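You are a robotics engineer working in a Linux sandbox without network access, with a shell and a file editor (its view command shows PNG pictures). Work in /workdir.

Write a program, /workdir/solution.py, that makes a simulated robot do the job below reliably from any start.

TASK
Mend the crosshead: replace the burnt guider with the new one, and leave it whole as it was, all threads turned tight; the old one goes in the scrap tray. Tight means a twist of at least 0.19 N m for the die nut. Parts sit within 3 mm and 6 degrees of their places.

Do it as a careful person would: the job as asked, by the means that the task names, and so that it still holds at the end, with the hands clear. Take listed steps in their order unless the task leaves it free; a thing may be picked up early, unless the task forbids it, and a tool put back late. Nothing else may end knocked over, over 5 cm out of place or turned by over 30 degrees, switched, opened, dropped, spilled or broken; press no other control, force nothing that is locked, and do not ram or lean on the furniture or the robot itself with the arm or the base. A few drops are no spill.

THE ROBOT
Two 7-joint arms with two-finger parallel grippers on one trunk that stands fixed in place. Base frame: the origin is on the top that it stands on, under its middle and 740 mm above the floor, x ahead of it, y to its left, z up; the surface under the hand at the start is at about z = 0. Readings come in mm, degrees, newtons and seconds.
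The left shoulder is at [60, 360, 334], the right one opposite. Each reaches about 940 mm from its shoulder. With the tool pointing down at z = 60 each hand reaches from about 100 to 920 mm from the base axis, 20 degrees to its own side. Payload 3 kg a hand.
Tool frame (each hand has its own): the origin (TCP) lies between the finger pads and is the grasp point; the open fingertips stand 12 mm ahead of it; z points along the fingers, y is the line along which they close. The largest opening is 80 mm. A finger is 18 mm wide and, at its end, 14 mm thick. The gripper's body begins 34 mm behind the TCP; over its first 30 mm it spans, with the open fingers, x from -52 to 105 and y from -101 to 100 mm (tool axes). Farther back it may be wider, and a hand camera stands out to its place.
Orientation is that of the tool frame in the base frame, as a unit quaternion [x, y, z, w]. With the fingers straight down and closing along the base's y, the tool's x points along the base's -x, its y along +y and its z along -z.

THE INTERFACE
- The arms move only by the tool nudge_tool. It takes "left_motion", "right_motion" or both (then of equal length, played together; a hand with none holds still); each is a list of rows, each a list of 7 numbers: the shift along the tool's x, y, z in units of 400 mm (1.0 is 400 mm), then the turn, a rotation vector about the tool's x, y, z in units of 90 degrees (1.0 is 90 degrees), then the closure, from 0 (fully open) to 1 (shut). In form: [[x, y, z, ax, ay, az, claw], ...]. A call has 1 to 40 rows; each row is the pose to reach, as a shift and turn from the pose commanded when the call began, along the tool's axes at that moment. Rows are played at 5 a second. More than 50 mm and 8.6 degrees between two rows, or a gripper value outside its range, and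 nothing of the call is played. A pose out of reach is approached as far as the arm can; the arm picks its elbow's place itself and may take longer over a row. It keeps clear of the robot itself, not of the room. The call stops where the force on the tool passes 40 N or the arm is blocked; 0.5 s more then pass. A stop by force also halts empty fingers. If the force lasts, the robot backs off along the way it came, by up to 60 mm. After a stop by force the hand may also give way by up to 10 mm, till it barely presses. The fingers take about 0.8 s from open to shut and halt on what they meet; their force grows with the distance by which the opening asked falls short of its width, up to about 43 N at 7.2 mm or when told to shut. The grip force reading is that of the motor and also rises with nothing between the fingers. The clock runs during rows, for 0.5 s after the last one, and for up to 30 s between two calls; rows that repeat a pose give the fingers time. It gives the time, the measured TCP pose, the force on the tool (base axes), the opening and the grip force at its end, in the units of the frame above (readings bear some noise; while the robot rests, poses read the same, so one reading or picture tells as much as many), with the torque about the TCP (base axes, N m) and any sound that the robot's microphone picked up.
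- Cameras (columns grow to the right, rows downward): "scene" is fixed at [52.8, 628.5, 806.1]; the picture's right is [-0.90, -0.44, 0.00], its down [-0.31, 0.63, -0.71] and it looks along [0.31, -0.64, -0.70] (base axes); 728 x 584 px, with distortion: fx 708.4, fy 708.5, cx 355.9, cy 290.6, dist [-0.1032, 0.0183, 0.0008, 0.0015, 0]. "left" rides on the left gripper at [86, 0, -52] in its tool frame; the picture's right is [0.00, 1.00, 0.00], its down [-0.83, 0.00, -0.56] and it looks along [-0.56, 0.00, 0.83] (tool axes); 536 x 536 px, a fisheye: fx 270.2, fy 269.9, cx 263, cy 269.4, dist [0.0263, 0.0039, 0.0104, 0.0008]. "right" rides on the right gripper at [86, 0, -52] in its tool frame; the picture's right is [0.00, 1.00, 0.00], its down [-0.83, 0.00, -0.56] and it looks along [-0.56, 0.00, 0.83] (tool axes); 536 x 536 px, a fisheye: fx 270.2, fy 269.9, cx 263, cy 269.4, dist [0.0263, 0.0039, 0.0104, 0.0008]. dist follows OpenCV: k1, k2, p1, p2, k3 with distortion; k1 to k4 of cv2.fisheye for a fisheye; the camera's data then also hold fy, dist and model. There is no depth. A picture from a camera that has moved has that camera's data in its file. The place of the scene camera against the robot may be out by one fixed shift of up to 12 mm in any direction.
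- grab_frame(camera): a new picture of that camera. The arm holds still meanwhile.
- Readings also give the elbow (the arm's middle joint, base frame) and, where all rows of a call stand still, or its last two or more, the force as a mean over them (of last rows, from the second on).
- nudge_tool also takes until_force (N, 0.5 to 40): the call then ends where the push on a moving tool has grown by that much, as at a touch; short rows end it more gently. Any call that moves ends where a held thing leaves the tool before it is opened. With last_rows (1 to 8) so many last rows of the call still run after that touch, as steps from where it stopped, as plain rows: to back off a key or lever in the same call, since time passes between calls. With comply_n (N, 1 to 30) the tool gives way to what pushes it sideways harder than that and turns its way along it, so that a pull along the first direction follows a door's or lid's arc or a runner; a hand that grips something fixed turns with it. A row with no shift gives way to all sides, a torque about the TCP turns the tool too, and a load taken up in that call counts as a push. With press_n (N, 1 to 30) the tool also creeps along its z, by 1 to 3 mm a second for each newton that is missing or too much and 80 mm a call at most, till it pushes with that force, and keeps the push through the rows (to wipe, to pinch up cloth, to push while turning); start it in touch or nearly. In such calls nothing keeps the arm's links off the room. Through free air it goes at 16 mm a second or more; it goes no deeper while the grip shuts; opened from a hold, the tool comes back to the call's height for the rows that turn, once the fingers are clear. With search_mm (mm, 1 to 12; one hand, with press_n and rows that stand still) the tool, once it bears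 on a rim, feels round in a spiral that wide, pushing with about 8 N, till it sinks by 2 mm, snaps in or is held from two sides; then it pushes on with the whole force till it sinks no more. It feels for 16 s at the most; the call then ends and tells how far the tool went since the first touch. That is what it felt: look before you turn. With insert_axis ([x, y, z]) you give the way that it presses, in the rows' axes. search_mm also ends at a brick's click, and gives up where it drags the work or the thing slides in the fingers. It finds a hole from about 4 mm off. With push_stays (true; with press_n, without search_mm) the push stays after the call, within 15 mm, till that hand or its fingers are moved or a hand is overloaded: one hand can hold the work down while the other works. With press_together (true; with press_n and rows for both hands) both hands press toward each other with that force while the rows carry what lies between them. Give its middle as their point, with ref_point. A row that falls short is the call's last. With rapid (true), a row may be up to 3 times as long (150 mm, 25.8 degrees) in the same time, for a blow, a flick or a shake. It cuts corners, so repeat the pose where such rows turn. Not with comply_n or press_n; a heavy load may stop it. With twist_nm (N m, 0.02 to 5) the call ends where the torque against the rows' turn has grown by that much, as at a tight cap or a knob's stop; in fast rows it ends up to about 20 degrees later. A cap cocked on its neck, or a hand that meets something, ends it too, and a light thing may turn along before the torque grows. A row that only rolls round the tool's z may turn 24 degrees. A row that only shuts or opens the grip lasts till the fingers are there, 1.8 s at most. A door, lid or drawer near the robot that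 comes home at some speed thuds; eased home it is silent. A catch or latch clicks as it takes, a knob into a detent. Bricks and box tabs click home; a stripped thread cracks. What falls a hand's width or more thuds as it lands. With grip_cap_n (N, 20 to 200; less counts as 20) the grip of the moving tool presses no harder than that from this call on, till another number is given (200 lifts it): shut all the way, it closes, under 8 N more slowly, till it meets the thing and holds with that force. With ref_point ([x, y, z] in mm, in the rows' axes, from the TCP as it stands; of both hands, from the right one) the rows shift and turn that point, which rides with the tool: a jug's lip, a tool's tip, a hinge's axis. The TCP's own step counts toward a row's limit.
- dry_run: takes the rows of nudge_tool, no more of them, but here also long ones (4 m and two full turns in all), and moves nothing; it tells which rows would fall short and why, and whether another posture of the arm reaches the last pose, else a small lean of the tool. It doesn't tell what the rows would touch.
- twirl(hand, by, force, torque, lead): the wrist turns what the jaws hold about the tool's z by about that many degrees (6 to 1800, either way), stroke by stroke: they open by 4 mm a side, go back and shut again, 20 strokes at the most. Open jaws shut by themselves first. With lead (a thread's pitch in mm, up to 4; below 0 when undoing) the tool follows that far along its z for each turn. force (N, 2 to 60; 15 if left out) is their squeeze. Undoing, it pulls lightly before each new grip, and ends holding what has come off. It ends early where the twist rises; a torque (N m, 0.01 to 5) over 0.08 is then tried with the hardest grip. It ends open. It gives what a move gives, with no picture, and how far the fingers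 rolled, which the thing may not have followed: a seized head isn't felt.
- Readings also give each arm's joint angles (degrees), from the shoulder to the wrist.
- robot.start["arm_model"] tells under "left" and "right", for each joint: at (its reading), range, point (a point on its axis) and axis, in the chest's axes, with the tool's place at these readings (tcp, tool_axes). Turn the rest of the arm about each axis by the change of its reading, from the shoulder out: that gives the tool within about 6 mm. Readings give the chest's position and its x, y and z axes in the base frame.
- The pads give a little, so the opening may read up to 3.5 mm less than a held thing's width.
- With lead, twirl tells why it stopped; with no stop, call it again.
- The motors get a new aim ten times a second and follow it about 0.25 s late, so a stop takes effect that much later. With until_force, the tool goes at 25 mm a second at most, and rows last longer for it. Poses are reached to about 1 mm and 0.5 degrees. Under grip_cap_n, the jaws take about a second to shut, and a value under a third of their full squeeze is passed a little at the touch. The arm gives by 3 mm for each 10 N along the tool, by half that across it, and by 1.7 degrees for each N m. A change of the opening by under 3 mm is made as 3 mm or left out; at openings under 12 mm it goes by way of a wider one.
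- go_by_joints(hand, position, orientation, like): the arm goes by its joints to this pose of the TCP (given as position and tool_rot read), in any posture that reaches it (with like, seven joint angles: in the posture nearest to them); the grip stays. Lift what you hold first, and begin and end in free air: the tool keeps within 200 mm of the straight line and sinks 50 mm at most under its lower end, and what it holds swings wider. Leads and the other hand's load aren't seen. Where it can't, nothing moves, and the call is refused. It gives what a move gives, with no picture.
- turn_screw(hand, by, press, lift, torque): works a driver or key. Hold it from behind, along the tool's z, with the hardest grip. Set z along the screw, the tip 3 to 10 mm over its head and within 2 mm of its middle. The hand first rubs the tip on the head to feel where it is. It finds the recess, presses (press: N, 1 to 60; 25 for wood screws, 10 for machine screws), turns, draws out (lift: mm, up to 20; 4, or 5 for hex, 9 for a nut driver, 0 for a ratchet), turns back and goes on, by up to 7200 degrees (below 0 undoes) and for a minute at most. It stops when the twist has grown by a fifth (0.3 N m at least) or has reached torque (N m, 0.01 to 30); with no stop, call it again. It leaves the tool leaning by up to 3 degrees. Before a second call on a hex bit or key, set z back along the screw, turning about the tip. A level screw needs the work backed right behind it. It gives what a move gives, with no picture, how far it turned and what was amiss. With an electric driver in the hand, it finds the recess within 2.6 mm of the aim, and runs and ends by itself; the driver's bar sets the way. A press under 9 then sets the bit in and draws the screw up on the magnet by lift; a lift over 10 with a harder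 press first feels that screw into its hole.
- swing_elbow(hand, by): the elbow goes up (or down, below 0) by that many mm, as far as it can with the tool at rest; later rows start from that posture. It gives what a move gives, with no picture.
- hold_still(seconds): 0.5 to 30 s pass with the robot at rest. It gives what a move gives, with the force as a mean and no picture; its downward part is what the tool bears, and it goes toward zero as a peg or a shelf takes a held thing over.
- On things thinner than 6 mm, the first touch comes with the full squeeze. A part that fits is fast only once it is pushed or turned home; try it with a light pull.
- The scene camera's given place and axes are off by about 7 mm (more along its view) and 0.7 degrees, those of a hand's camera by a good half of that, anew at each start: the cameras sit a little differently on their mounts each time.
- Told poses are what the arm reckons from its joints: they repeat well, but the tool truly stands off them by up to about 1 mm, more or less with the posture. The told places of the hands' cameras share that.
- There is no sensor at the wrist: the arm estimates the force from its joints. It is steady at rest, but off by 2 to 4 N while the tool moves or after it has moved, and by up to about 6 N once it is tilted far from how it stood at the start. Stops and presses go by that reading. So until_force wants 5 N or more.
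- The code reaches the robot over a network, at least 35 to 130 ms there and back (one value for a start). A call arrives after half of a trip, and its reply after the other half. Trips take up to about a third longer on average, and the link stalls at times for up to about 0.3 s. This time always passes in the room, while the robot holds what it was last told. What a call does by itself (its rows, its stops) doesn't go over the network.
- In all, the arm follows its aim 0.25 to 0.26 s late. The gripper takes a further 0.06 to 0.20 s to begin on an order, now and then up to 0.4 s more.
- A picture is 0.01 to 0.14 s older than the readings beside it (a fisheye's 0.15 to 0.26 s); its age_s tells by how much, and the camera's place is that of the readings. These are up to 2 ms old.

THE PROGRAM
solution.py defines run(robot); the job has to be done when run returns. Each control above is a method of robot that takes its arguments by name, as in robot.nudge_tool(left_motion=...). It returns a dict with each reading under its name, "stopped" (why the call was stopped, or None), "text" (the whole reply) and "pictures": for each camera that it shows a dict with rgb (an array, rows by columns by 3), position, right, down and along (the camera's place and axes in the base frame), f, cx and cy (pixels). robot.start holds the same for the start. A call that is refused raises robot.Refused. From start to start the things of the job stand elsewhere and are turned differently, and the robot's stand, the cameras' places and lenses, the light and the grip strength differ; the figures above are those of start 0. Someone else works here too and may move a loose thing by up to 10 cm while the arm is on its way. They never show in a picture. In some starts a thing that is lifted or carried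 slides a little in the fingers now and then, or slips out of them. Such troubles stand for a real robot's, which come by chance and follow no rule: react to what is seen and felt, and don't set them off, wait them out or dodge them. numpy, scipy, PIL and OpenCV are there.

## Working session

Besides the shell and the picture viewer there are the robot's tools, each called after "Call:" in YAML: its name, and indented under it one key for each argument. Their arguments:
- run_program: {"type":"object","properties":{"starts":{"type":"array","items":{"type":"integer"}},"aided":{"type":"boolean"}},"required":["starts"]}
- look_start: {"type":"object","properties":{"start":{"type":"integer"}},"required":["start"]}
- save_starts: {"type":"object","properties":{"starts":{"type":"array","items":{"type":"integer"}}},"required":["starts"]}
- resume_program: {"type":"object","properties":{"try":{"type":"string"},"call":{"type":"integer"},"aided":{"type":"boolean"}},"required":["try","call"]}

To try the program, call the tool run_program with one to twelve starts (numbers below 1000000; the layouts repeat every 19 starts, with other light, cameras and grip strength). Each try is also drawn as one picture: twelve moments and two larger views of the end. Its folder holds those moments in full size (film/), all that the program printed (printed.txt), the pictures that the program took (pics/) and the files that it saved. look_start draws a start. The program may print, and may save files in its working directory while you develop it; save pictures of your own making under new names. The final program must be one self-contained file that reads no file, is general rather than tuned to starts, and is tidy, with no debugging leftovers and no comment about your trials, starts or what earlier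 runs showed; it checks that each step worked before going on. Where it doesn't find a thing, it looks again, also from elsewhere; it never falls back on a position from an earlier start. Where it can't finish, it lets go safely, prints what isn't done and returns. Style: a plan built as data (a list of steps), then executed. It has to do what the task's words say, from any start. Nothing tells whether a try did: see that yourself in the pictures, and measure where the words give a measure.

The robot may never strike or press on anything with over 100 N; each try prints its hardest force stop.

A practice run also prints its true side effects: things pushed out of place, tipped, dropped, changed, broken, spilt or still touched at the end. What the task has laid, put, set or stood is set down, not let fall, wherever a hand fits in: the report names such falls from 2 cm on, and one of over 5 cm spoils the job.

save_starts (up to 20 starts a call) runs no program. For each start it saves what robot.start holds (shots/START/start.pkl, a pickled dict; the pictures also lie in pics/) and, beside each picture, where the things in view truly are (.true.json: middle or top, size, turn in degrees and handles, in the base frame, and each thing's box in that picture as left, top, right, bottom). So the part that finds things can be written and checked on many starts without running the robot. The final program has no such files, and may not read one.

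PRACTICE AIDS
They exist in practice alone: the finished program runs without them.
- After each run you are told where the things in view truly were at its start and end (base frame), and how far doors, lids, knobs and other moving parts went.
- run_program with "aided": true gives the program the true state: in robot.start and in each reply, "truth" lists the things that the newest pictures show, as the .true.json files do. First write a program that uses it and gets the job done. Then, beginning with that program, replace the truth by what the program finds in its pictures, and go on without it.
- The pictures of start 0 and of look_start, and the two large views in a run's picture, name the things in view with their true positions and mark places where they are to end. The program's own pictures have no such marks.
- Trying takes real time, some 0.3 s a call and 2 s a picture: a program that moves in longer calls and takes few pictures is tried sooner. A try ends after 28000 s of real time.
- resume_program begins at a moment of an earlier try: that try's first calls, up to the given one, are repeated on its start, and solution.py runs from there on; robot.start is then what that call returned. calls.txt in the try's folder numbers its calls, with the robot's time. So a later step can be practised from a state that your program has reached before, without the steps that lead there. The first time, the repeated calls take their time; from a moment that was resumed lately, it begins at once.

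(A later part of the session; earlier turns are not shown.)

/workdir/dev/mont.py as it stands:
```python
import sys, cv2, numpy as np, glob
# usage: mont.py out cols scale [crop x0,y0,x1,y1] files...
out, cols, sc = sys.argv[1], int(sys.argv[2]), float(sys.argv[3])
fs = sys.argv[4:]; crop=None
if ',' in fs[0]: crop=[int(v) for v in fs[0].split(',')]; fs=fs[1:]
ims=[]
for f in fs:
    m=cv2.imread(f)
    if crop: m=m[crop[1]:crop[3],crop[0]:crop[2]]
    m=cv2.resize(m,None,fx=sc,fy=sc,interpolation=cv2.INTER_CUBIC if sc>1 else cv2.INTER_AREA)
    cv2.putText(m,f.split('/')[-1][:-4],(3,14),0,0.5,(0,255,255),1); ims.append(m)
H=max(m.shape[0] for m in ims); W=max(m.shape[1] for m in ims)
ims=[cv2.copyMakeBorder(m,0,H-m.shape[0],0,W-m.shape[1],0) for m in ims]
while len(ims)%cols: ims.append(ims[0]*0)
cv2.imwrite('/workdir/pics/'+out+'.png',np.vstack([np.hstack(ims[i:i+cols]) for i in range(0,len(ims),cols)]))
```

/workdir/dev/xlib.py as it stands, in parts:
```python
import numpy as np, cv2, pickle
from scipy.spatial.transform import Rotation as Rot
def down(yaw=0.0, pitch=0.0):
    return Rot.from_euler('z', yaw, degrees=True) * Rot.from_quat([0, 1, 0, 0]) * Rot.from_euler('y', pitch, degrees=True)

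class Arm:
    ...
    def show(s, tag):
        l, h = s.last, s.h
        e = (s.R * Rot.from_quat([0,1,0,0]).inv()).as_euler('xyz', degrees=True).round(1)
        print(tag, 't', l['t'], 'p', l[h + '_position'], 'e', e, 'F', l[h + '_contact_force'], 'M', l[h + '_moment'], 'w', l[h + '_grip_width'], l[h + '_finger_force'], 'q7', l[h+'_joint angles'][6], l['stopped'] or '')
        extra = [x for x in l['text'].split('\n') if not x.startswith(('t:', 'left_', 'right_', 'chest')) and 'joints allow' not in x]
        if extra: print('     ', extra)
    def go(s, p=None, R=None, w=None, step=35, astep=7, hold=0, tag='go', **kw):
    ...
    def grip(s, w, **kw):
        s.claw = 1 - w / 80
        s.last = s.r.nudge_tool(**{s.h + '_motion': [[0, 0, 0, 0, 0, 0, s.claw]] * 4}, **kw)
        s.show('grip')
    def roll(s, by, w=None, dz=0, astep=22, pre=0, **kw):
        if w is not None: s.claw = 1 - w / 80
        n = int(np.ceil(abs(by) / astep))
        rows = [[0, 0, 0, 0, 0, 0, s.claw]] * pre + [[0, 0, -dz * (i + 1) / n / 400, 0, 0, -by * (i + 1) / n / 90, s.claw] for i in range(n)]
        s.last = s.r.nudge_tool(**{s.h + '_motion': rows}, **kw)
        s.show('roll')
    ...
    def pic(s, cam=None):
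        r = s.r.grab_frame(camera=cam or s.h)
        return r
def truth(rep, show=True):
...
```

```bash
cd /workdir; d=$(ls -d runs/* | tail -1); echo $d; cat $d/printed.txt | cut -c1-200 | head -32
```

```text
runs/004_start5
   T  guider [301, 36, 25] y-127 t0; ead die [305, 150, 130] y-90 t0; re ring [305, 150, 139] y-90 t0; die nut [305, 150, 115] y-90 t0
go t 1.9 p [299.8, 519.4, 419.9] e [-0.1 -0.  -0.3] F [-0.9, -1.3, -1.5] M [0.12, -0.21, -0.06] w 80.0 0.0 q7 -27.3 
go t 4.2 p [304.8, 149.8, 330.4] e [-0.1 -0.1 -0.1] F [1.7, -0.9, 1.1] M [0.05, 0.17, 0.06] w 80.0 0.0 q7 65.4 
go t 5.9 p [304.5, 150.2, 183.9] e [0. 0. 0.] F [0.1, 0.0, 2.9] M [-0.14, 0.05, 0.27] w 80.0 0.1 q7 69.6 
roll t 7.7 p [305.4, 149.8, 184.5] e [-0.2  0.  90.4] F [-0.2, -0.2, 1.2] M [0.06, 0.06, 0.12] w 80.0 0.1 q7 -17.1 
roll t 9.3 p [305.3, 150.3, 184.5] e [ 1.000e-01 -0.000e+00 -1.794e+02] F [-0.1, 1.3, 1.0] M [-0.24, 0.16, 0.03] w 80.0 0.1 q7 -101.8 
roll t 11.8 p [305.1, 150.3, 184.6] e [ 0.1  0.1 -0.3] F [-0.4, 0.5, 0.5] M [-0.28, 0.07, 0.16] w 80.0 0.0 q7 69.6 
go t 13.2 p [304.8, 150.2, 128.1] e [-0.1  0.2  0.3] F [0.6, 0.0, 0.8] M [0.0, 0.15, 0.1] w 66.0 0.1 q7 71.4 
grip t 15.0 p [304.8, 149.6, 128.1] e [-0.1  0.2  0.3] F [0.9, 0.3, 1.0] M [-0.02, 0.23, 0.07] w 52.0 26.6 q7 71.4 
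roll t 17.6 p [305.4, 150.0, 129.4] e [ 1.000e-01  2.000e-01 -1.395e+02] F [0.1, -0.5, 0.7] M [0.0, 0.11, 0.09] w 52.0 26.8 q7 -128.4 
   T  guider [301, 36, 25] y-127 t0; ead die [305, 150, 130] y-90 t0; re ring [305, 150, 139] y-90 t0; die nut [305, 150, 116] y130 t0
grip t 19.1 p [305.4, 150.0, 129.3] e [ 1.000e-01  2.000e-01 -1.395e+02] F [-0.2, -0.2, 1.1] M [0.04, 0.1, 0.06] w 62.0 0.1 q7 -128.3 
roll t 21.8 p [305.1, 150.4, 128.9] e [ 0.1 -0.1  0.1] F [0.2, 0.1, 0.2] M [-0.07, 0.06, 0.02] w 62.0 0.0 q7 71.3 
grip t 24.1 p [305.4, 149.8, 128.7] e [-0.  -0.1  0.3] F [0.3, 1.4, 0.4] M [-0.26, 0.14, 0.05] w 51.8 27.1 q7 71.1 
roll t 26.7 p [305.1, 149.6, 129.8] e [   0.2    0.2 -139.1] F [-0.4, -2.2, -0.8] M [-0.15, 0.1, -0.07] w 52.0 26.8 q7 -129.5 
   T  guider [301, 36, 25] y-127 t0; ead die [305, 150, 130] y-90 t0; re ring [305, 150, 139] y-90 t0; die nut [305, 150, 117] y-9 t0
grip t 29.1 p [305.2, 150.2, 130.5] e [ 1.000e-01  2.000e-01 -1.398e+02] F [0.1, 0.0, 1.1] M [-0.04, 0.09, 0.13] w 62.0 0.1 q7 -129.1 
roll t 31.7 p [304.9, 150.4, 131.0] e [0.2 0.1 0.2] F [1.2, 0.9, 0.1] M [-0.17, 0.24, 0.02] w 62.0 0.1 q7 70.5 
grip t 33.2 p [304.9, 149.7, 130.7] e [0.1 0.1 0.6] F [0.4, 0.1, -0.1] M [0.01, 0.18, 0.15] w 52.0 27.2 q7 70.0 
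roll t 36.0 p [305.4, 149.8, 131.7] e [   0.2    0.2 -139.6] F [0.4, -1.0, 0.0] M [-0.04, -0.1, 0.08] w 52.0 26.6 q7 -128.9 
   T  guider [301, 36, 25] y-127 t0; ead die [305, 150, 130] y-90 t0; re ring [305, 150, 139] y-90 t0; die nut [305, 150, 118] y-149 t0
grip t 37.5 p [305.2, 150.0, 131.7] e [   0.2    0.2 -139.6] F [-0.7, -0.6, 0.3] M [-0.01, -0.13, 0.11] w 62.0 0.0 q7 -128.9 
roll t 40.3 p [305.0, 149.9, 131.3] e [-0.  -0.1  0.2] F [-0.4, 0.0, 0.3] M [-0.09, -0.06, 0.08] w 62.0 0.1 q7 70.9 
grip t 41.9 p [305.1, 149.7, 131.3] e [-0.  -0.1  0.3] F [-0.5, 0.5, 0.1] M [-0.11, 0.0, 0.06] w 51.6 27.0 q7 70.8 
roll t 44.5 p [305.3, 149.6, 132.4] e [ 1.000e-01  2.000e-01 -1.395e+02] F [-1.3, -0.1, 1.5] M [-0.18, -0.14, 0.15] w 51.6 26.7 q7 -129.1 
   T  guider [301, 36, 25] y-127 t0; ead die [305, 150, 130] y-90 t0; re ring [305, 150, 139] y-90 t0; die nut [305, 150, 120] y71 t0
grip t 46.1 p [305.3, 149.6, 132.3] e [ 1.000e-01  2.000e-01 -1.395e+02] F [-1.6, 0.5, 1.4] M [-0.16, -0.12, 0.1] w 61.6 0.0 q7 -129.0 
roll t 48.6 p [305.3, 149.9, 132.8] e [0.2 0.1 0. ] F [0.5, 0.4, 0.9] M [-0.14, 0.07, -0.08] w 61.6 0.1 q7 70.8 
grip t 50.4 p [305.3, 149.6, 132.8] e [0.1 0.1 0.3] F [0.8, 0.0, 0.8] M [-0.11, 0.26, -0.1] w 51.6 24.5 q7 70.6 
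roll t 53.0 p [305.3, 149.5, 134.0] e [   0.2    0.2 -139.5] F [0.2, 0.3, 0.4] M [-0.12, 0.04, -0.03] w 51.6 24.4 q7 -129.8 
   T  guider [301, 36, 25] y-127 t0; ead die [305, 150, 130] y-90 t0; re ring [305, 150, 139] y-90 t0; die nut [305, 150, 121] y-69 t0
grip t 54.6 p [305.3, 149.5, 134.0] e [   0.2    0.2 -139.5] F [-0.1, 0.2, 0.1] M [-0.05, 0.06, -0.05] w 61.6 0.1 q7 -129.8 
```

```bash
cd /workdir/dev; sed -i 's/^import numpy as np, cv2, pickle/import numpy as np, cv2, pickle\nnp.set_printoptions(suppress=True)/' xlib.py; cat > e4.py <<'EOF'
def run(robot):
    a = Arm(robot, 'right')
    c = np.array([305., 150.])
    a.roll(-220)
    a.go([340, -230, 220], down(0), step=45)
    a.pic()
    a.go([340, -230, 56], down(0))
    a.go([340, -230, 40], down(0), until_force=5)
    truth(a.pic())
    a.grip(80)
    a.go([340, -230, 110], down(0)); truth(a.pic())
    a.go([340, -230, 200], down(0))
    a.go([*c, 200], down(0), step=45); a.pic()
    a.go([*c, 142], down(0), w=55); a.pic()
    a.grip(0)
    a.go([*c, 185]); truth(a.pic())
    a.go([440, -230, 185], step=45)
    a.go([440, -230, 18]); a.go([440, -230, 8], until_force=5); truth(a.pic())
    a.grip(60)
    a.go([440, -230, 70]); truth(a.pic())
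    a.go([440, -230, 200])
    a.go([*c, 200], down(0), step=45); a.pic()
    a.go([*c, 136], down(0), w=55); a.pic()
    a.grip(0)
    a.go([*c, 190]); truth(a.pic())
    a.go([440, -300, 190], step=45)
    a.go([440, -300, 32]); a.go([440, -300, 15], until_force=5); truth(a.pic())
    a.grip(60)
    a.go([440, -300, 80]); truth(a.pic())
    a.go([440, -300, 190])
    a.go([c[0] + 70, c[1], 190], down(0), step=45); a.pic()
    a.go([*c, 160], down(0), step=45); a.pic()
    a.go([*c, 110], down(0), w=60); a.pic()
    a.grip(0)
    a.go([*c, 180]); truth(a.pic())
    a.go([340, -310, 190], step=45)
    a.go([340, -310, 34]); a.go([340, -310, 15], until_force=5); truth(a.pic())
    a.grip(60)
    a.go([340, -310, 90]); truth(a.pic())
    a.go([340, -310, 190])
    a.go([c[0] + 70, c[1], 170], down(0), step=45); truth(a.pic())
    a.go([*c, 150], down(0)); a.pic()
    a.go([*c, 105], down(0), w=50); truth(a.pic())
EOF
cat xlib.py e4.py > ../solution.py
```

```text
(no output)
```

Call:
resume_program:
  try: "004_start5"
  call: 42
  aided: true

```text
start 5: the program ran to its end; ended at 147 s after 63 calls; force stops 2, the hardest at 40 N; side effects: none; picture: runs/005_start5/film.png
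truly, at the start (base frame, mm): new guider middle [301.0, 36.0, 25.0], turned -127.0 degrees; crosshead die middle [305.0, 150.0, 130.0], turned -90.0 degrees; pressure ring middle [305.0, 150.0, 139.0], turned -90.0 degrees; die nut middle [305.0, 150.0, 115.0], turned -90.0 degrees; scrap top [364.0, -88.0, 4.0], turned -112.0 degrees; leaflet middle [509.0, 241.0, 133.0], turned -81.0 degrees; scrap tray middle [364.0, -88.0, 18.0], turned -112.0 degrees
truly, at the end (base frame, mm): new guider middle [301.0, 36.0, 25.0], turned -127.0 degrees; die carrier middle [341.0, -308.0, 18.0], turned -90.0 degrees; crosshead die middle [439.0, -300.0, 17.0], turned -90.0 degrees; pressure ring middle [440.0, -229.0, 6.0], turned -90.0 degrees; die nut middle [340.0, -230.0, 36.0], turned 149.0 degrees; burnt guider middle [305.0, 150.0, 99.0], turned -90.0 degrees; scrap top [364.0, -88.0, 4.0], turned -112.0 degrees; leaflet middle [509.0, 241.0, 133.0], turned -81.0 degrees; scrap tray middle [364.0, -88.0, 18.0], turned -112.0 degrees
.6 stopped in row 5 (right hand): the force on the tool passed its limit at 40 N (the readings are from after the stop); the commanded pose is now the measured one
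      ['stops so far: 2, the hardest at 40 N', 'stopped in row 5 (right hand): the force on the tool passed its limit at 40 N (the readings are from after the stop); the commanded pose is now the measured one']
go t 137.1 p [340.5, -309.5, 36.5] e [0.3 0.1 0.2] F [0.2, 0.8, -0.8] M [-0.16, 0.16, 0.12] w 37.8 27.1 q7 -51.4 stopped in row 1 (right hand): the force on the tool changed by as much as was asked; the commanded pose now lies on the row's line, as far along as the tool got
      ['stops so far: 2, the hardest at 40 N', "stopped in row 1 (right hand): the force on the tool changed by as much as was asked; the commanded pose now lies on the row's line, as far along as the tool got"]
   T  guider [301, 36, 25] y-127 t0; carrier [341, -309, 31] y-90 t1; ead die [439, -300, 17] y-90 t0; re ring [440, -229, 6] y-90 t0; die nut [341, -230, 36] y150 t0
grip t 139.1 p [340.1, -310.6, 37.7] e [0.1 0.2 0.3] F [0.4, -2.9, 3.8] M [0.23, 0.27, 0.15] w 59.2 0.1 q7 -50.9 
      ['stops so far: 2, the hardest at 40 N']
go t 140.1 p [340.2, -308.2, 88.4] e [-0.3  0.3  0.2] F [0.9, 1.2, -0.3] M [-0.16, 0.2, 0.01] w 60.0 0.0 q7 -36.2 
      ['stops so far: 2, the hardest at 40 N']
   T  guider [301, 36, 25] y-127 t0; carrier [341, -308, 18] y-90 t0; ead die [439, -300, 17] y-90 t0; re ring [440, -229, 6] y-90 t0; die nut [340, -230, 36] y149 t0
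go t 141.4 p [339.4, -309.2, 190.0] e [-0.3  0.1  0.3] F [0.9, 0.8, 0.4] M [-0.17, 0.1, -0.09] w 60.0 0.0 q7 -27.0 
      ['stops so far: 2, the hardest at 40 N']
go t 144.2 p [376.9, 149.3, 168.1] e [-0.3  0.2 -0.1] F [-0.1, -0.6, 1.1] M [0.01, -0.07, 0.13] w 60.0 0.1 q7 22.6 
      ['stops so far: 2, the hardest at 40 N']
   T  guider [301, 36, 25] y-127 t0; ead die [439, -300, 17] y-90 t0; re ring [440, -229, 6] y-90 t0; die nut [340, -230, 36] y149 t0;  guider [305, 150, 99] y-90 t0
go t 145.8 p [305.4, 149.8, 150.5] e [ 0.1  0.  -0.1] F [0.2, 0.0, 1.0] M [0.05, 0.08, -0.03] w 60.0 0.2 q7 28.8 
      ['stops so far: 2, the hardest at 40 N']
go t 146.8 p [305.8, 150.7, 104.2] e [-0.   0.1 -0.1] F [0.7, -0.1, 2.4] M [-0.11, 0.14, 0.16] w 49.8 0.0 q7 26.6 
      ['stops so far: 2, the hardest at 40 N']
   T  guider [301, 36, 25] y-127 t0; ead die [439, -300, 17] y-90 t0; re ring [440, -229, 6] y-90 t0; die nut [340, -230, 36] y149 t0;  guider [305, 150, 99] y-90 t0
```

```bash
cd /workdir; d=$(ls -d runs/* | tail -1); echo $d; cat $d/printed.txt | grep -E "T |grip|force|stop|\['" | cut -c1-200 | head -32; ls $d/pics/*.png | xargs -n1 basename | tr '\n' ' '
```

```text
runs/005_start5
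go t 83.9 p [340.4, -230.6, 48.4] e [ 0.1  0.3 -0.3] F [0.5, 0.1, -2.9] M [-0.1, 0.03, 0.13] w 51.8 26.4 q7 33.2 stopped in row 1 (right hand): the force on the tool changed by as much as was asked; t
      ["stopped in row 1 (right hand): the force on the tool changed by as much as was asked; the commanded pose now lies on the row's line, as far along as the tool got"]
   T  guider [301, 36, 25] y-127 t0; ead die [305, 150, 130] y-90 t0; re ring [305, 150, 139] y-90 t0; die nut [341, -230, 36] y150 t0
grip t 85.8 p [340.4, -230.6, 48.4] e [ 0.1  0.3 -0.3] F [0.2, 0.2, 1.3] M [-0.12, -0.01, 0.12] w 79.8 0.0 q7 33.2 
   T  guider [301, 36, 25] y-127 t0; ead die [305, 150, 130] y-90 t0; re ring [305, 150, 139] y-90 t0; die nut [341, -230, 36] y150 t0
grip t 93.4 p [304.4, 149.8, 142.0] e [ 0.2  0.2 -0.5] F [0.2, -0.7, 0.1] M [0.18, 0.07, 0.16] w 37.6 27.1 q7 78.6 
   T  guider [301, 36, 25] y-127 t0; carrier [305, 150, 103] y-90 t0; ead die [305, 150, 130] y-90 t0; re ring [306, 150, 182] y-90 t0; die nut [341, -230, 36] y150 t0
go t 98.8 p [439.5, -229.0, 20.3] e [ 0.3  1.3 -0.3] F [0.5, 0.8, 0.7] M [-0.04, 0.1, 0.08] w 37.6 26.9 q7 30.7 stopped in row 5 (right hand): the force on the tool passed its limit at 40 N (the readi
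      ['stops so far: 1, the hardest at 40 N', 'stopped in row 5 (right hand): the force on the tool passed its limit at 40 N (the readings are from after the stop); the commanded pose is now the meas
go t 99.8 p [439.5, -229.5, 20.3] e [ 0.3  1.3 -0.3] F [-2.1, 1.1, 10.0] M [-0.04, 1.06, 0.16] w 37.6 27.2 q7 30.6 stopped in row 1 (right hand): the force on the tool changed by as much as was asked;
      ['stops so far: 1, the hardest at 40 N', "stopped in row 1 (right hand): the force on the tool changed by as much as was asked; the commanded pose now lies on the row's line, as far along as the
   T  guider [301, 36, 25] y-127 t0; ead die [305, 150, 130] y-90 t0; re ring [440, -229, 17] y-90 t1; die nut [341, -230, 36] y150 t0
grip t 101.5 p [439.3, -229.4, 20.4] e [ 0.5  1.1 -0.2] F [2.0, 0.1, 2.1] M [-0.13, 0.42, 0.16] w 59.6 0.1 q7 30.7 
      ['stops so far: 1, the hardest at 40 N']
      ['stops so far: 1, the hardest at 40 N']
   T  guider [301, 36, 25] y-127 t0; ead die [305, 150, 130] y-90 t0; re ring [440, -229, 6] y-90 t0; die nut [341, -230, 36] y150 t0
      ['stops so far: 1, the hardest at 40 N']
      ['stops so far: 1, the hardest at 40 N']
      ['stops so far: 1, the hardest at 40 N']
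grip t 109.3 p [305.6, 149.7, 135.9] e [0.2 0.  0. ] F [1.4, 0.4, 1.3] M [-0.01, 0.18, 0.17] w 25.4 27.0 q7 79.6 
      ['stops so far: 1, the hardest at 40 N']
      ['stops so far: 1, the hardest at 40 N']
   T  guider [301, 36, 25] y-127 t0; carrier [305, 150, 103] y-90 t0; ead die [305, 151, 184] y-90 t0; re ring [440, -229, 6] y-90 t0; die nut [341, -230, 36] y150 t0;  guider [305, 150, 99] y-90 t0
      ['stops so far: 1, the hardest at 40 N']
      ['stops so far: 1, the hardest at 40 N']
go t 117.1 p [439.8, -299.5, 22.5] e [0.2 0.1 0. ] F [0.1, 0.7, 0.5] M [-0.09, 0.02, 0.14] w 25.4 26.6 q7 20.7 stopped in row 1 (right hand): the force on the tool changed by as much as was asked; the
      ['stops so far: 1, the hardest at 40 N', "stopped in row 1 (right hand): the force on the tool changed by as much as was asked; the commanded pose now lies on the row's line, as far along as the
   T  guider [301, 36, 25] y-127 t0; ead die [439, -300, 17] y-90 t0; re ring [440, -229, 6] y-90 t0; die nut [341, -230, 36] y150 t0
grip t 119.7 p [439.7, -299.5, 22.4] e [0.2 0.1 0. ] F [0.5, 0.8, 1.2] M [-0.09, 0.04, 0.12] w 60.4 0.0 q7 20.7 
      ['stops so far: 1, the hardest at 40 N']
      ['stops so far: 1, the hardest at 40 N']
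   T  guider [301, 36, 25] y-127 t0; ead die [439, -300, 17] y-90 t0; re ring [440, -229, 6] y-90 t0; die nut [341, -230, 36] y150 t0
055_right.png 059_right.png 062_right.png 066_right.png 069_right.png 071_right.png 075_right.png 080_right.png 083_right.png 087_right.png 089_right.png 092_right.png 097_right.png 101_right.png 104_right.png 106_right.png 109_right.png 112_right.png 117_right.png 120_right.png 124_right.png 126_right.png 128_right.png 
```

```bash
cd /workdir; d=runs/005_start5/pics; python3 dev/mont.py m 4 1.7 140,170,400,470 $d/069_right.png $d/075_right.png $d/087_right.png $d/092_right.png $d/104_right.png $d/106_right.png $d/112_right.png $d/120_right.png $d/101_right.png $d/126_right.png $d/128_right.png $d/062_right.png
```

```text
(no output)
```

View /workdir/pics/m.png

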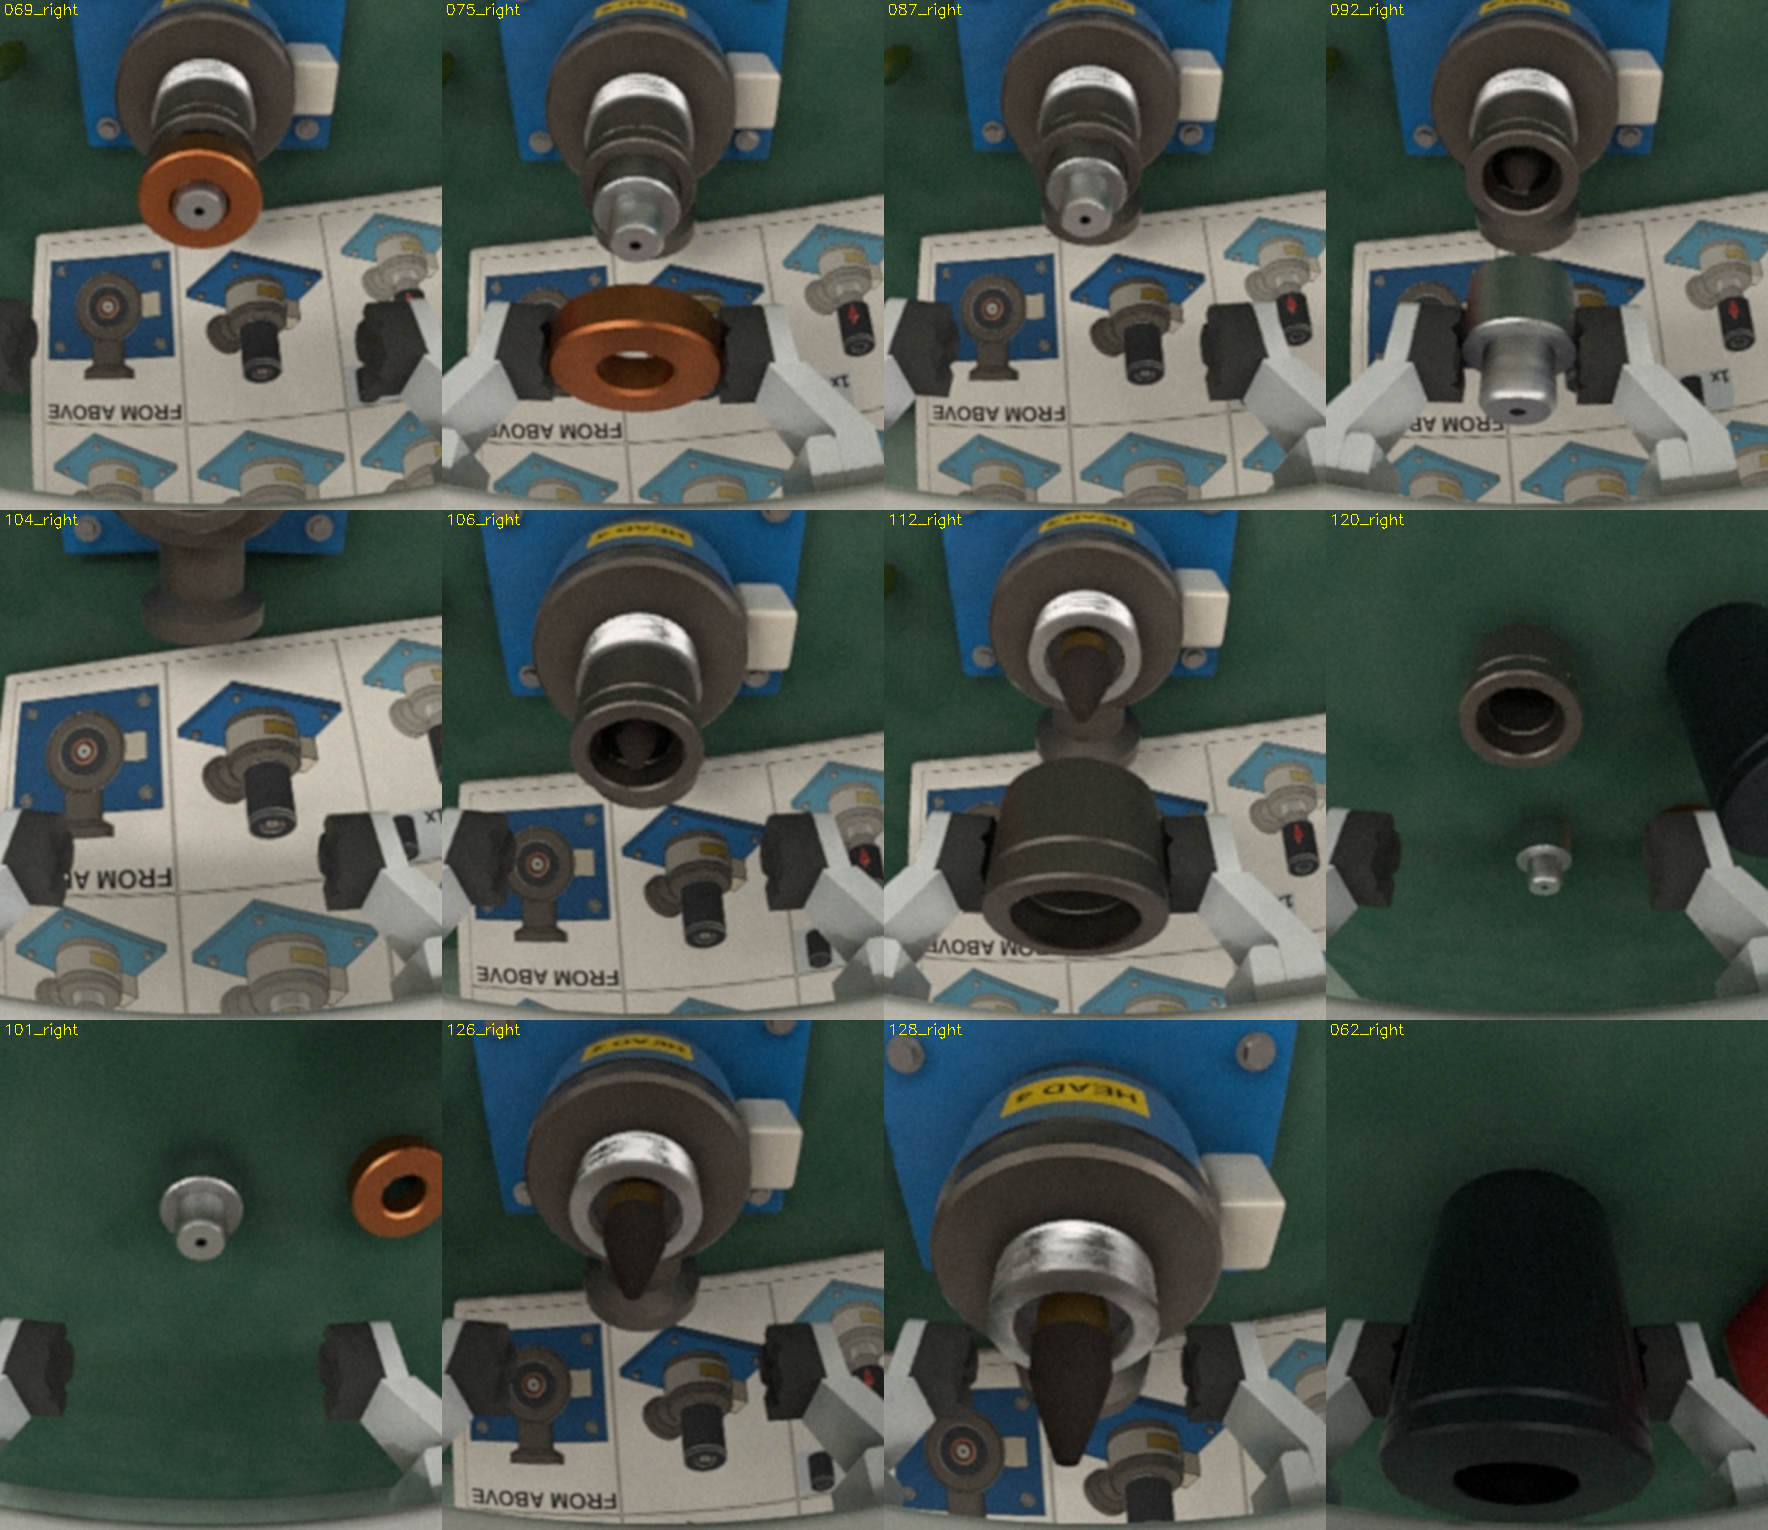

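```bash
cd /workdir; tail -3 runs/005_start5/calls.txt; head -2 runs/005_start5/calls.txt; cd dev; python3 - <<'EOF'
s=open('xlib.py').read()
s=s.replace("and 'joints allow' not in x]","and 'joints allow' not in x and not x.startswith('stop')]").replace("l['stopped'] or '')","(l['stopped'] or '')[:75])")
open('xlib.py','w').write(s)
EOF
cat > e5.py <<'EOF'
def side(az, roll):
    # tool z horizontal along azimuth az, tool x up, then rolled
    z = np.array([np.cos(np.radians(az)), np.sin(np.radians(az)), 0]); x = np.array([0, 0, 1.])
    return Rot.from_matrix(np.c_[x, np.cross(z, x), z]) * Rot.from_euler('z', roll, degrees=True)
def run(robot):
    a = Arm(robot, 'right'); b = Arm(robot, 'left')
    c = np.array([305., 150.])
    a.grip(0)
    a.go([*c, 125], step=5); truth(a.pic())
    a.go([*c, 165]); truth(a.pic())
    a.go([364, -88, 165], step=45); a.pic()
    a.go([364, -88, 45]); a.go([364, -88, 25], until_force=5); truth(a.pic())
    a.grip(40)
    a.go([364, -88, 170]); truth(a.pic())
    a.go([*c, 170], step=45); a.pic()
    a.go([*c, 110], w=60); a.pic()
    a.go([c[0], c[1], 150], down(0, -30)); a.pic()
    a.go([c[0] + 20, c[1], 115], down(0, -34)); a.pic()
    a.go([c[0], c[1], 150], down(0, 0))
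    a.go([301, 36, 150], down(90, 0), step=45); a.pic()
    a.go([301, 36, 75], w=50); a.pic()
    a.go([301, 36, 27]); a.pic()
    a.grip(0); truth(a.pic())
    a.go([301, 36, 170]); truth(a.pic())
    a.go([*c, 170], down(0)); truth(a.pic())
    a.go([*c, 122], down(0)); truth(a.pic())
    for off in ([4, 0], [3, 0], [2, 0], [1.2, 0]):
        a.go([c[0] + off[0], c[1] + off[1], 118], down(0))
        a.go([c[0] + off[0], c[1] + off[1], 95], down(0), until_force=6); truth(a.last)
    truth(a.pic())
EOF
cat xlib.py e5.py > ../solution.py
```

```text
103 145.8 s grab_frame
104 146.8 s nudge_tool
105 146.9 s grab_frame
1 1.9 s nudge_tool
2 4.2 s nudge_tool
```

Call:
resume_program:
  try: "005_start5"
  call: 105
  aided: true

```text
start 5: the program ran to its end; ended at 190 s after 45 calls; force stops 2, the hardest at 40 N; side effects: xh tip is still touched; picture: runs/006_start5/film.png
truly, at the start (base frame, mm): new guider middle [301.0, 36.0, 25.0], turned -127.0 degrees; crosshead die middle [305.0, 150.0, 130.0], turned -90.0 degrees; pressure ring middle [305.0, 150.0, 139.0], turned -90.0 degrees; die nut middle [305.0, 150.0, 115.0], turned -90.0 degrees; scrap top [364.0, -88.0, 4.0], turned -112.0 degrees; leaflet middle [509.0, 241.0, 133.0], turned -81.0 degrees; scrap tray middle [364.0, -88.0, 18.0], turned -112.0 degrees
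truly, at the end (base frame, mm): new guider middle [306.0, 151.0, 109.0], turned 143.0 degrees; die carrier middle [341.0, -308.0, 18.0], turned -90.0 degrees; crosshead die middle [439.0, -300.0, 17.0], turned -90.0 degrees; pressure ring middle [440.0, -229.0, 6.0], turned -90.0 degrees; die nut middle [340.0, -230.0, 36.0], turned 149.0 degrees; burnt guider middle [364.0, -88.0, 29.0], turned -90.0 degrees; scrap top [364.0, -88.0, 4.0], turned -112.0 degrees; leaflet middle [509.0, 241.0, 133.0], turned -81.0 degrees; scrap tray middle [364.0, -88.0, 18.0], turned -112.0 degrees
] e [ 0.2 -0.1  0.1] F [-0.3, 0.6, 0.2] M [-0.1, 0.02, 0.15] w 17.2 27.2 q7 33.3 
   T  guider [304, 151, 120] y143 t1; carrier [341, -308, 18] y-90 t0; ead die [439, -300, 17] y-90 t0; re ring [440, -229, 6] y-90 t0; die nut [340, -230, 36] y149 t0;  guider [364, -88, 29] y-90 t0
go t 182.4 p [309.2, 149.5, 118.5] e [-0.2 -0.  -0.3] F [0.4, 0.7, 0.5] M [-0.17, 0.12, 0.21] w 17.2 26.7 q7 33.4 
go t 183.7 p [309.4, 149.5, 111.8] e [-0.2 -0.  -0.3] F [0.8, 0.2, 1.8] M [-0.08, 0.11, 0.15] w 17.2 27.6 q7 32.9 stopped in row 1 (right hand): the force on the tool changed by as much as 
   T  guider [309, 151, 110] y143 t1; carrier [341, -308, 18] y-90 t0; ead die [439, -300, 17] y-90 t0; re ring [440, -229, 6] y-90 t0; die nut [340, -230, 36] y149 t0;  guider [364, -88, 29] y-90 t0
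go t 184.5 p [307.1, 150.3, 117.8] e [0.3 0.3 0.1] F [1.7, -1.4, -0.2] M [0.24, 0.25, -0.06] w 17.2 27.4 q7 32.4 
go t 185.7 p [307.1, 150.0, 110.9] e [0.  0.2 0.1] F [-0.8, 0.3, 2.4] M [-0.18, 0.14, 0.13] w 17.2 27.2 q7 32.1 stopped in row 1 (right hand): the force on the tool changed by as much as 
   T  guider [306, 151, 109] y143 t1; carrier [341, -308, 18] y-90 t0; ead die [439, -300, 17] y-90 t0; re ring [440, -229, 6] y-90 t0; die nut [340, -230, 36] y149 t0;  guider [364, -88, 29] y-90 t0
go t 186.6 p [307.4, 150.8, 118.4] e [-0.  -0.3  0.1] F [0.9, 0.1, 0.6] M [-0.02, 0.15, -0.07] w 17.2 26.8 q7 32.9 
go t 187.8 p [307.5, 150.0, 111.0] e [-0.1 -0.3  0.1] F [-0.6, 0.6, 1.7] M [-0.17, 0.14, 0.21] w 17.2 26.9 q7 32.4 stopped in row 1 (right hand): the force on the tool changed by as much as 
   T  guider [307, 151, 109] y143 t1; carrier [341, -308, 18] y-90 t0; ead die [439, -300, 17] y-90 t0; re ring [440, -229, 6] y-90 t0; die nut [340, -230, 36] y149 t0;  guider [364, -88, 29] y-90 t0
go t 188.6 p [305.6, 150.8, 118.8] e [0.1 0.2 0.1] F [-0.2, 1.3, -1.0] M [-0.17, 0.03, -0.05] w 17.2 27.2 q7 32.7 
go t 189.9 p [306.9, 150.0, 110.3] e [0.  0.2 0.1] F [1.2, -0.3, -0.3] M [-0.26, 0.21, 0.03] w 17.2 26.6 q7 32.1 stopped in row 1 (right hand): the force on the tool changed by as much as 
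   T  guider [306, 151, 109] y143 t2; carrier [341, -308, 18] y-90 t0; ead die [439, -300, 17] y-90 t0; re ring [440, -229, 6] y-90 t0; die nut [340, -230, 36] y149 t0;  guider [364, -88, 29] y-90 t0
   T  guider [306, 151, 109] y143 t2; carrier [341, -308, 18] y-90 t0; ead die [439, -300, 17] y-90 t0; re ring [440, -229, 6] y-90 t0; die nut [340, -230, 36] y149 t0;  guider [364, -88, 29] y-90 t0
```

```bash
cd /workdir; d=$(ls -d runs/* | tail -1); echo $d; cat $d/printed.txt | sed -e 's/ead die[^;]*; //; s/re ring[^;]*; //; s/die nut[^;]*; //; s/carrier[^;]*; //' | cut -c1-170 | head -34; ls $d/pics/*.png | xargs -n1 basename | tr '\n' ' '
```

```text
runs/006_start5
grip t 148.7 p [305.6, 149.9, 104.9] e [ 0.   0.  -0.1] F [-0.1, -1.2, 0.8] M [-0.3, 0.09, 0.14] w 17.2 27.3 q7 26.6 
go t 150.3 p [304.3, 150.3, 124.9] e [ 0.1  0.1 -0.1] F [0.8, 0.3, 0.3] M [-0.08, 0.16, -0.25] w 17.2 26.8 q7 27.6 
   T  guider [301, 36, 25] y-127 t0;  guider [304, 151, 119] y-90 t1
go t 151.4 p [305.0, 150.1, 164.4] e [0. 0. 0.] F [1.0, 0.9, 0.1] M [0.01, 0.19, -0.09] w 17.2 27.0 q7 29.5 
   T  guider [301, 36, 25] y-127 t0;  guider [305, 151, 158] y-90 t1
go t 153.3 p [363.5, -87.6, 164.9] e [ 0.1  0.1 -0.1] F [-0.8, 1.4, 0.6] M [-0.24, 0.05, 0.07] w 17.2 27.3 q7 4.4 
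go t 154.8 p [364.5, -88.3, 45.0] e [0.1 0.1 0. ] F [0.5, 0.1, 1.3] M [-0.12, 0.18, 0.29] w 17.2 26.9 q7 -8.1 
go t 156.2 p [364.7, -88.5, 35.2] e [0.1 0.1 0. ] F [0.3, 0.4, 1.5] M [-0.14, 0.17, 0.18] w 17.2 27.2 q7 -9.5 stopped in row 1 (right hand): the force on the tool changed
   T  guider [301, 36, 25] y-127 t0;  guider [365, -88, 29] y-90 t1
grip t 158.1 p [364.7, -88.6, 35.2] e [ 0.1  0.1 -0.1] F [0.7, 0.7, 0.7] M [-0.16, 0.17, 0.18] w 40.0 0.2 q7 -9.5 
go t 159.5 p [362.8, -87.6, 169.6] e [ 0.1  0.  -0.1] F [0.5, 0.5, 0.9] M [-0.12, 0.13, -0.06] w 40.0 0.0 q7 6.0 
   T  guider [301, 36, 25] y-127 t0;  guider [364, -88, 29] y-90 t0
go t 161.4 p [305.6, 150.2, 169.7] e [-0.2 -0.  -0.2] F [1.5, 0.0, 0.7] M [-0.1, 0.2, 0.06] w 40.0 0.0 q7 30.9 
go t 162.5 p [305.3, 150.7, 110.4] e [-0.   0.1 -0.1] F [-0.3, 1.0, 2.9] M [-0.12, 0.04, 0.12] w 60.0 0.0 q7 27.8 
go t 164.8 p [304.6, 150.0, 150.1] e [ -0.3 -30.    0.1] F [0.9, -0.3, -0.4] M [0.12, 0.16, -0.02] w 60.0 0.1 q7 63.0 
go t 165.9 p [325.5, 150.1, 114.2] e [  0.1 -34.    0.2] F [-0.4, -0.2, 1.8] M [-0.17, 0.17, 0.19] w 60.0 0.1 q7 69.6 
go t 167.6 p [303.5, 149.8, 150.6] e [ 0.   0.  -0.3] F [0.0, -0.2, 0.0] M [0.18, 0.02, -0.01] w 60.0 0.2 q7 47.9 
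go t 170.7 p [303.0, 35.9, 149.7] e [-0.1 -0.4 90.2] F [-0.2, 2.8, 0.4] M [-0.4, 0.23, 0.22] w 60.0 0.0 q7 -37.2 
go t 172.0 p [300.8, 36.1, 74.3] e [-0.1 -0.4 90. ] F [-0.5, 0.9, 1.2] M [-0.22, -0.06, 0.27] w 50.0 0.1 q7 -53.3 
go t 173.4 p [300.7, 35.2, 27.5] e [-0.1 -0.4 89.8] F [-0.5, 1.1, 1.7] M [-0.19, 0.02, 0.25] w 50.0 0.1 q7 -64.8 
grip t 175.5 p [300.8, 35.2, 27.0] e [-0.1 -0.4 90. ] F [-0.7, 0.8, 1.7] M [-0.15, 0.04, 0.25] w 17.2 27.2 q7 -64.9 
   T  guider [301, 36, 25] y-127 t0;  guider [364, -88, 29] y-90 t0
go t 177.2 p [300.4, 37.1, 169.8] e [-0.2 -0.3 90. ] F [1.2, 1.4, -1.5] M [-0.28, 0.15, 0.02] w 17.2 26.7 q7 -37.0 
   T  guider [301, 37, 168] y-127 t0;  guider [364, -88, 29] y-90 t0
go t 180.5 p [305.5, 149.6, 170.0] e [-0.3  0.   0.3] F [0.1, 0.3, 0.2] M [-0.08, 0.03, 0.1] w 17.2 26.7 q7 36.5 
   T  guider [305, 150, 168] y143 t1;  guider [364, -88, 29] y-90 t0
go t 181.6 p [304.6, 150.3, 121.8] e [ 0.2 -0.1  0.1] F [-0.3, 0.6, 0.2] M [-0.1, 0.02, 0.15] w 17.2 27.2 q7 33.3 
   T  guider [304, 151, 120] y143 t1;  guider [364, -88, 29] y-90 t0
go t 182.4 p [309.2, 149.5, 118.5] e [-0.2 -0.  -0.3] F [0.4, 0.7, 0.5] M [-0.17, 0.12, 0.21] w 17.2 26.7 q7 33.4 
go t 183.7 p [309.4, 149.5, 111.8] e [-0.2 -0.  -0.3] F [0.8, 0.2, 1.8] M [-0.08, 0.11, 0.15] w 17.2 27.6 q7 32.9 stopped in row 1 (right hand): the force on the tool cha
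   T  guider [309, 151, 110] y143 t1;  guider [364, -88, 29] y-90 t0
go t 184.5 p [307.1, 150.3, 117.8] e [0.3 0.3 0.1] F [1.7, -1.4, -0.2] M [0.24, 0.25, -0.06] w 17.2 27.4 q7 32.4 
go t 185.7 p [307.1, 150.0, 110.9] e [0.  0.2 0.1] F [-0.8, 0.3, 2.4] M [-0.18, 0.14, 0.13] w 17.2 27.2 q7 32.1 stopped in row 1 (right hand): the force on the tool chang
   T  guider [306, 151, 109] y143 t1;  guider [364, -88, 29] y-90 t0
130_right.png 133_right.png 135_right.png 138_right.png 141_right.png 144_right.png 147_right.png 149_right.png 151_right.png 153_right.png 157_right.png 159_right.png 161_right.png 163_right.png 165_right.png 168_right.png 170_right.png 179_right.png 
```

```bash
cd /workdir; d=runs/006_start5/pics; python3 dev/mont.py m 4 1.7 140,150,400,450 $d/133_right.png $d/141_right.png $d/149_right.png $d/151_right.png $d/153_right.png $d/159_right.png $d/168_right.png $d/179_right.png
```

```text
(no output)
```

View /workdir/pics/m.png

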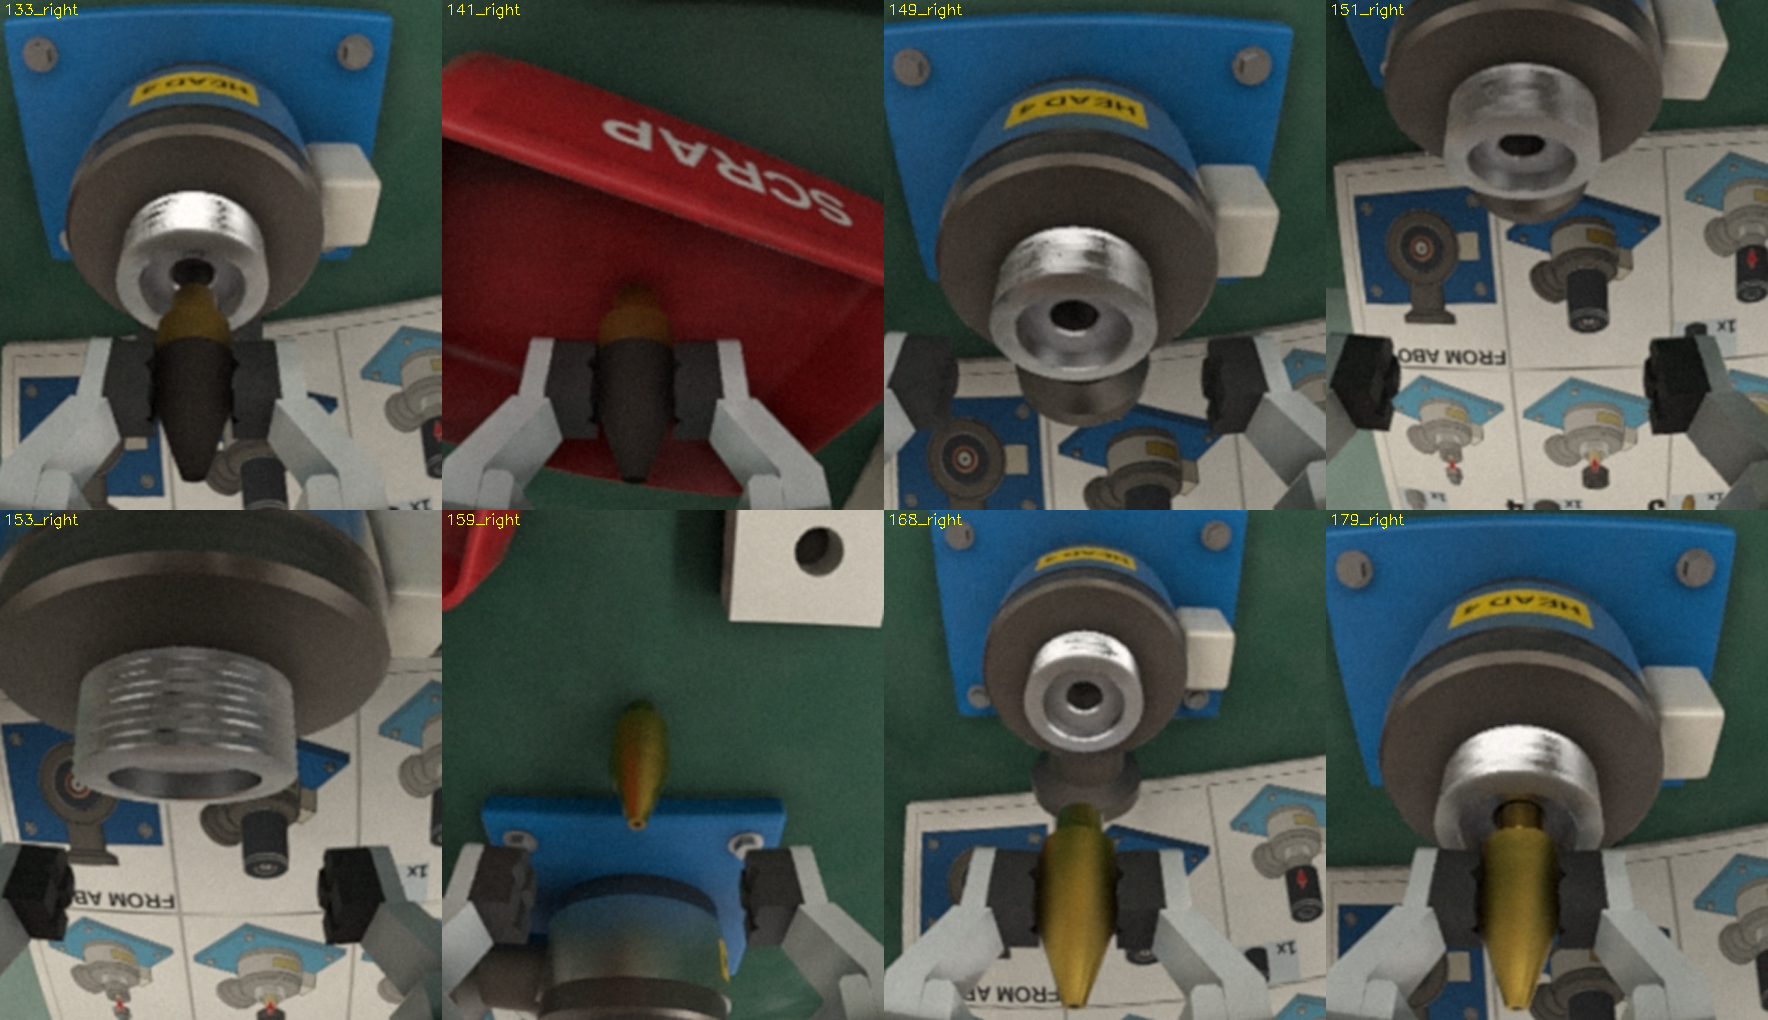

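```bash
cd /workdir/dev; cat > e6.py <<'EOF'
def rows_for(a, poses):
    out = []
    for p, R in poses:
        out.append([*(a.R.inv().apply(np.array(p) - a.p) / 400), *((a.R.inv() * R).as_rotvec(degrees=True) / 90), 0.])
    return [[float(v) for v in r] for r in out]
def run(robot):
    a = Arm(robot, 'right'); b = Arm(robot, 'left')
    b.go([300, 520, 420])
    a.go([330, -30, 330], down(45))
    res = []
    first = True
    for (x, y) in [(99, -186), (146, -116), (151, -37), (329, -267), (270, -140), (200, -200), (186, 153), (100, 0), (100, 200), (200, 300), (400, 380), (300, -400)]:
        line = ''
        az = np.degrees(np.arctan2(y + 360, x - 60))
        for pitch in (0, 25, -25):
            line += f' | p{pitch}: '
            for yaw in (-60, 0, 45, 90, 135, 180, 220):
                r = robot.dry_run(right_motion=rows_for(a, [([x, y, 200], down(yaw, pitch)), ([x, y, 27], down(yaw, pitch))]))
                res.append((x, y, yaw, pitch, r['text']))
                if first: print(r); first = False
                line += 'x' if 'short' in r['text'] and 'row 2' in r['text'] else ('u' if 'row 1' in r['text'] else '.')
        print(x, y, line)
    open('dry.txt', 'w').write('\n'.join(map(repr, res)))
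EOF
cat xlib.py e6.py > ../solution.py
cat > cam.py <<'EOF'
import numpy as np, cv2, json
from scipy.spatial.transform import Rotation as Rot
def load(f):
    d = json.load(open(f[:-4] + '.json')); d['rgb'] = cv2.imread(f)[:, :, ::-1].copy(); return d
class V:
    def __init__(s, d, cal=np.zeros(6)):
        s.d = d; s.rgb = d['rgb']; s.set(cal)
    def set(s, cal):
        d = s.d
        A = np.array([d['right'], d['down'], d['along']], float)
        s.C = np.array(d['position'], float) + cal[:3] @ A
        s.A = Rot.from_rotvec(cal[3:6], degrees=True).as_matrix() @ A
    def proj(s, P):
        d = s.d; q = (np.asarray(P, float) - s.C) @ s.A.T
        r = np.hypot(q[..., 0], q[..., 1]) + 1e-9; t = np.arctan2(r, q[..., 2]); k = d['dist']
        td = t * (1 + k[0] * t**2 + k[1] * t**4 + k[2] * t**6 + k[3] * t**8)
        return np.stack([d['f'] * td * q[..., 0] / r + d['cx'], d['fy'] * td * q[..., 1] / r + d['cy']], -1)
    def ortho(s, z, x0, x1, y0, y1, res=1.):
        X, Y = np.meshgrid(np.arange(x1, x0, -res), np.arange(y1, y0, -res), indexing='ij')
        uv = s.proj(np.stack([X, Y, X * 0 + z], -1)).astype(np.float32)
        return cv2.remap(s.rgb, uv[..., 0], uv[..., 1], cv2.INTER_CUBIC)
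EOF
cd ..; ls runs/004_start5/pics/*right.png; python3 - <<'EOF'
import sys; sys.path.insert(0,'dev')
from cam import *
import glob
fs=sorted(glob.glob('runs/004_start5/pics/*right.png'))[1:5]
ims=[V(load(f)).ortho(10,205,405,50,250,0.5) for f in fs]
cv2.imwrite('pics/m.png',np.hstack(ims)[:,:,::-1])
EOF
```

```text
runs/004_start5/pics/000_right.png
runs/004_start5/pics/003_right.png
runs/004_start5/pics/006_right.png
runs/004_start5/pics/008_right.png
runs/004_start5/pics/010_right.png
runs/004_start5/pics/051_right.png
runs/004_start5/pics/054_right.png
```

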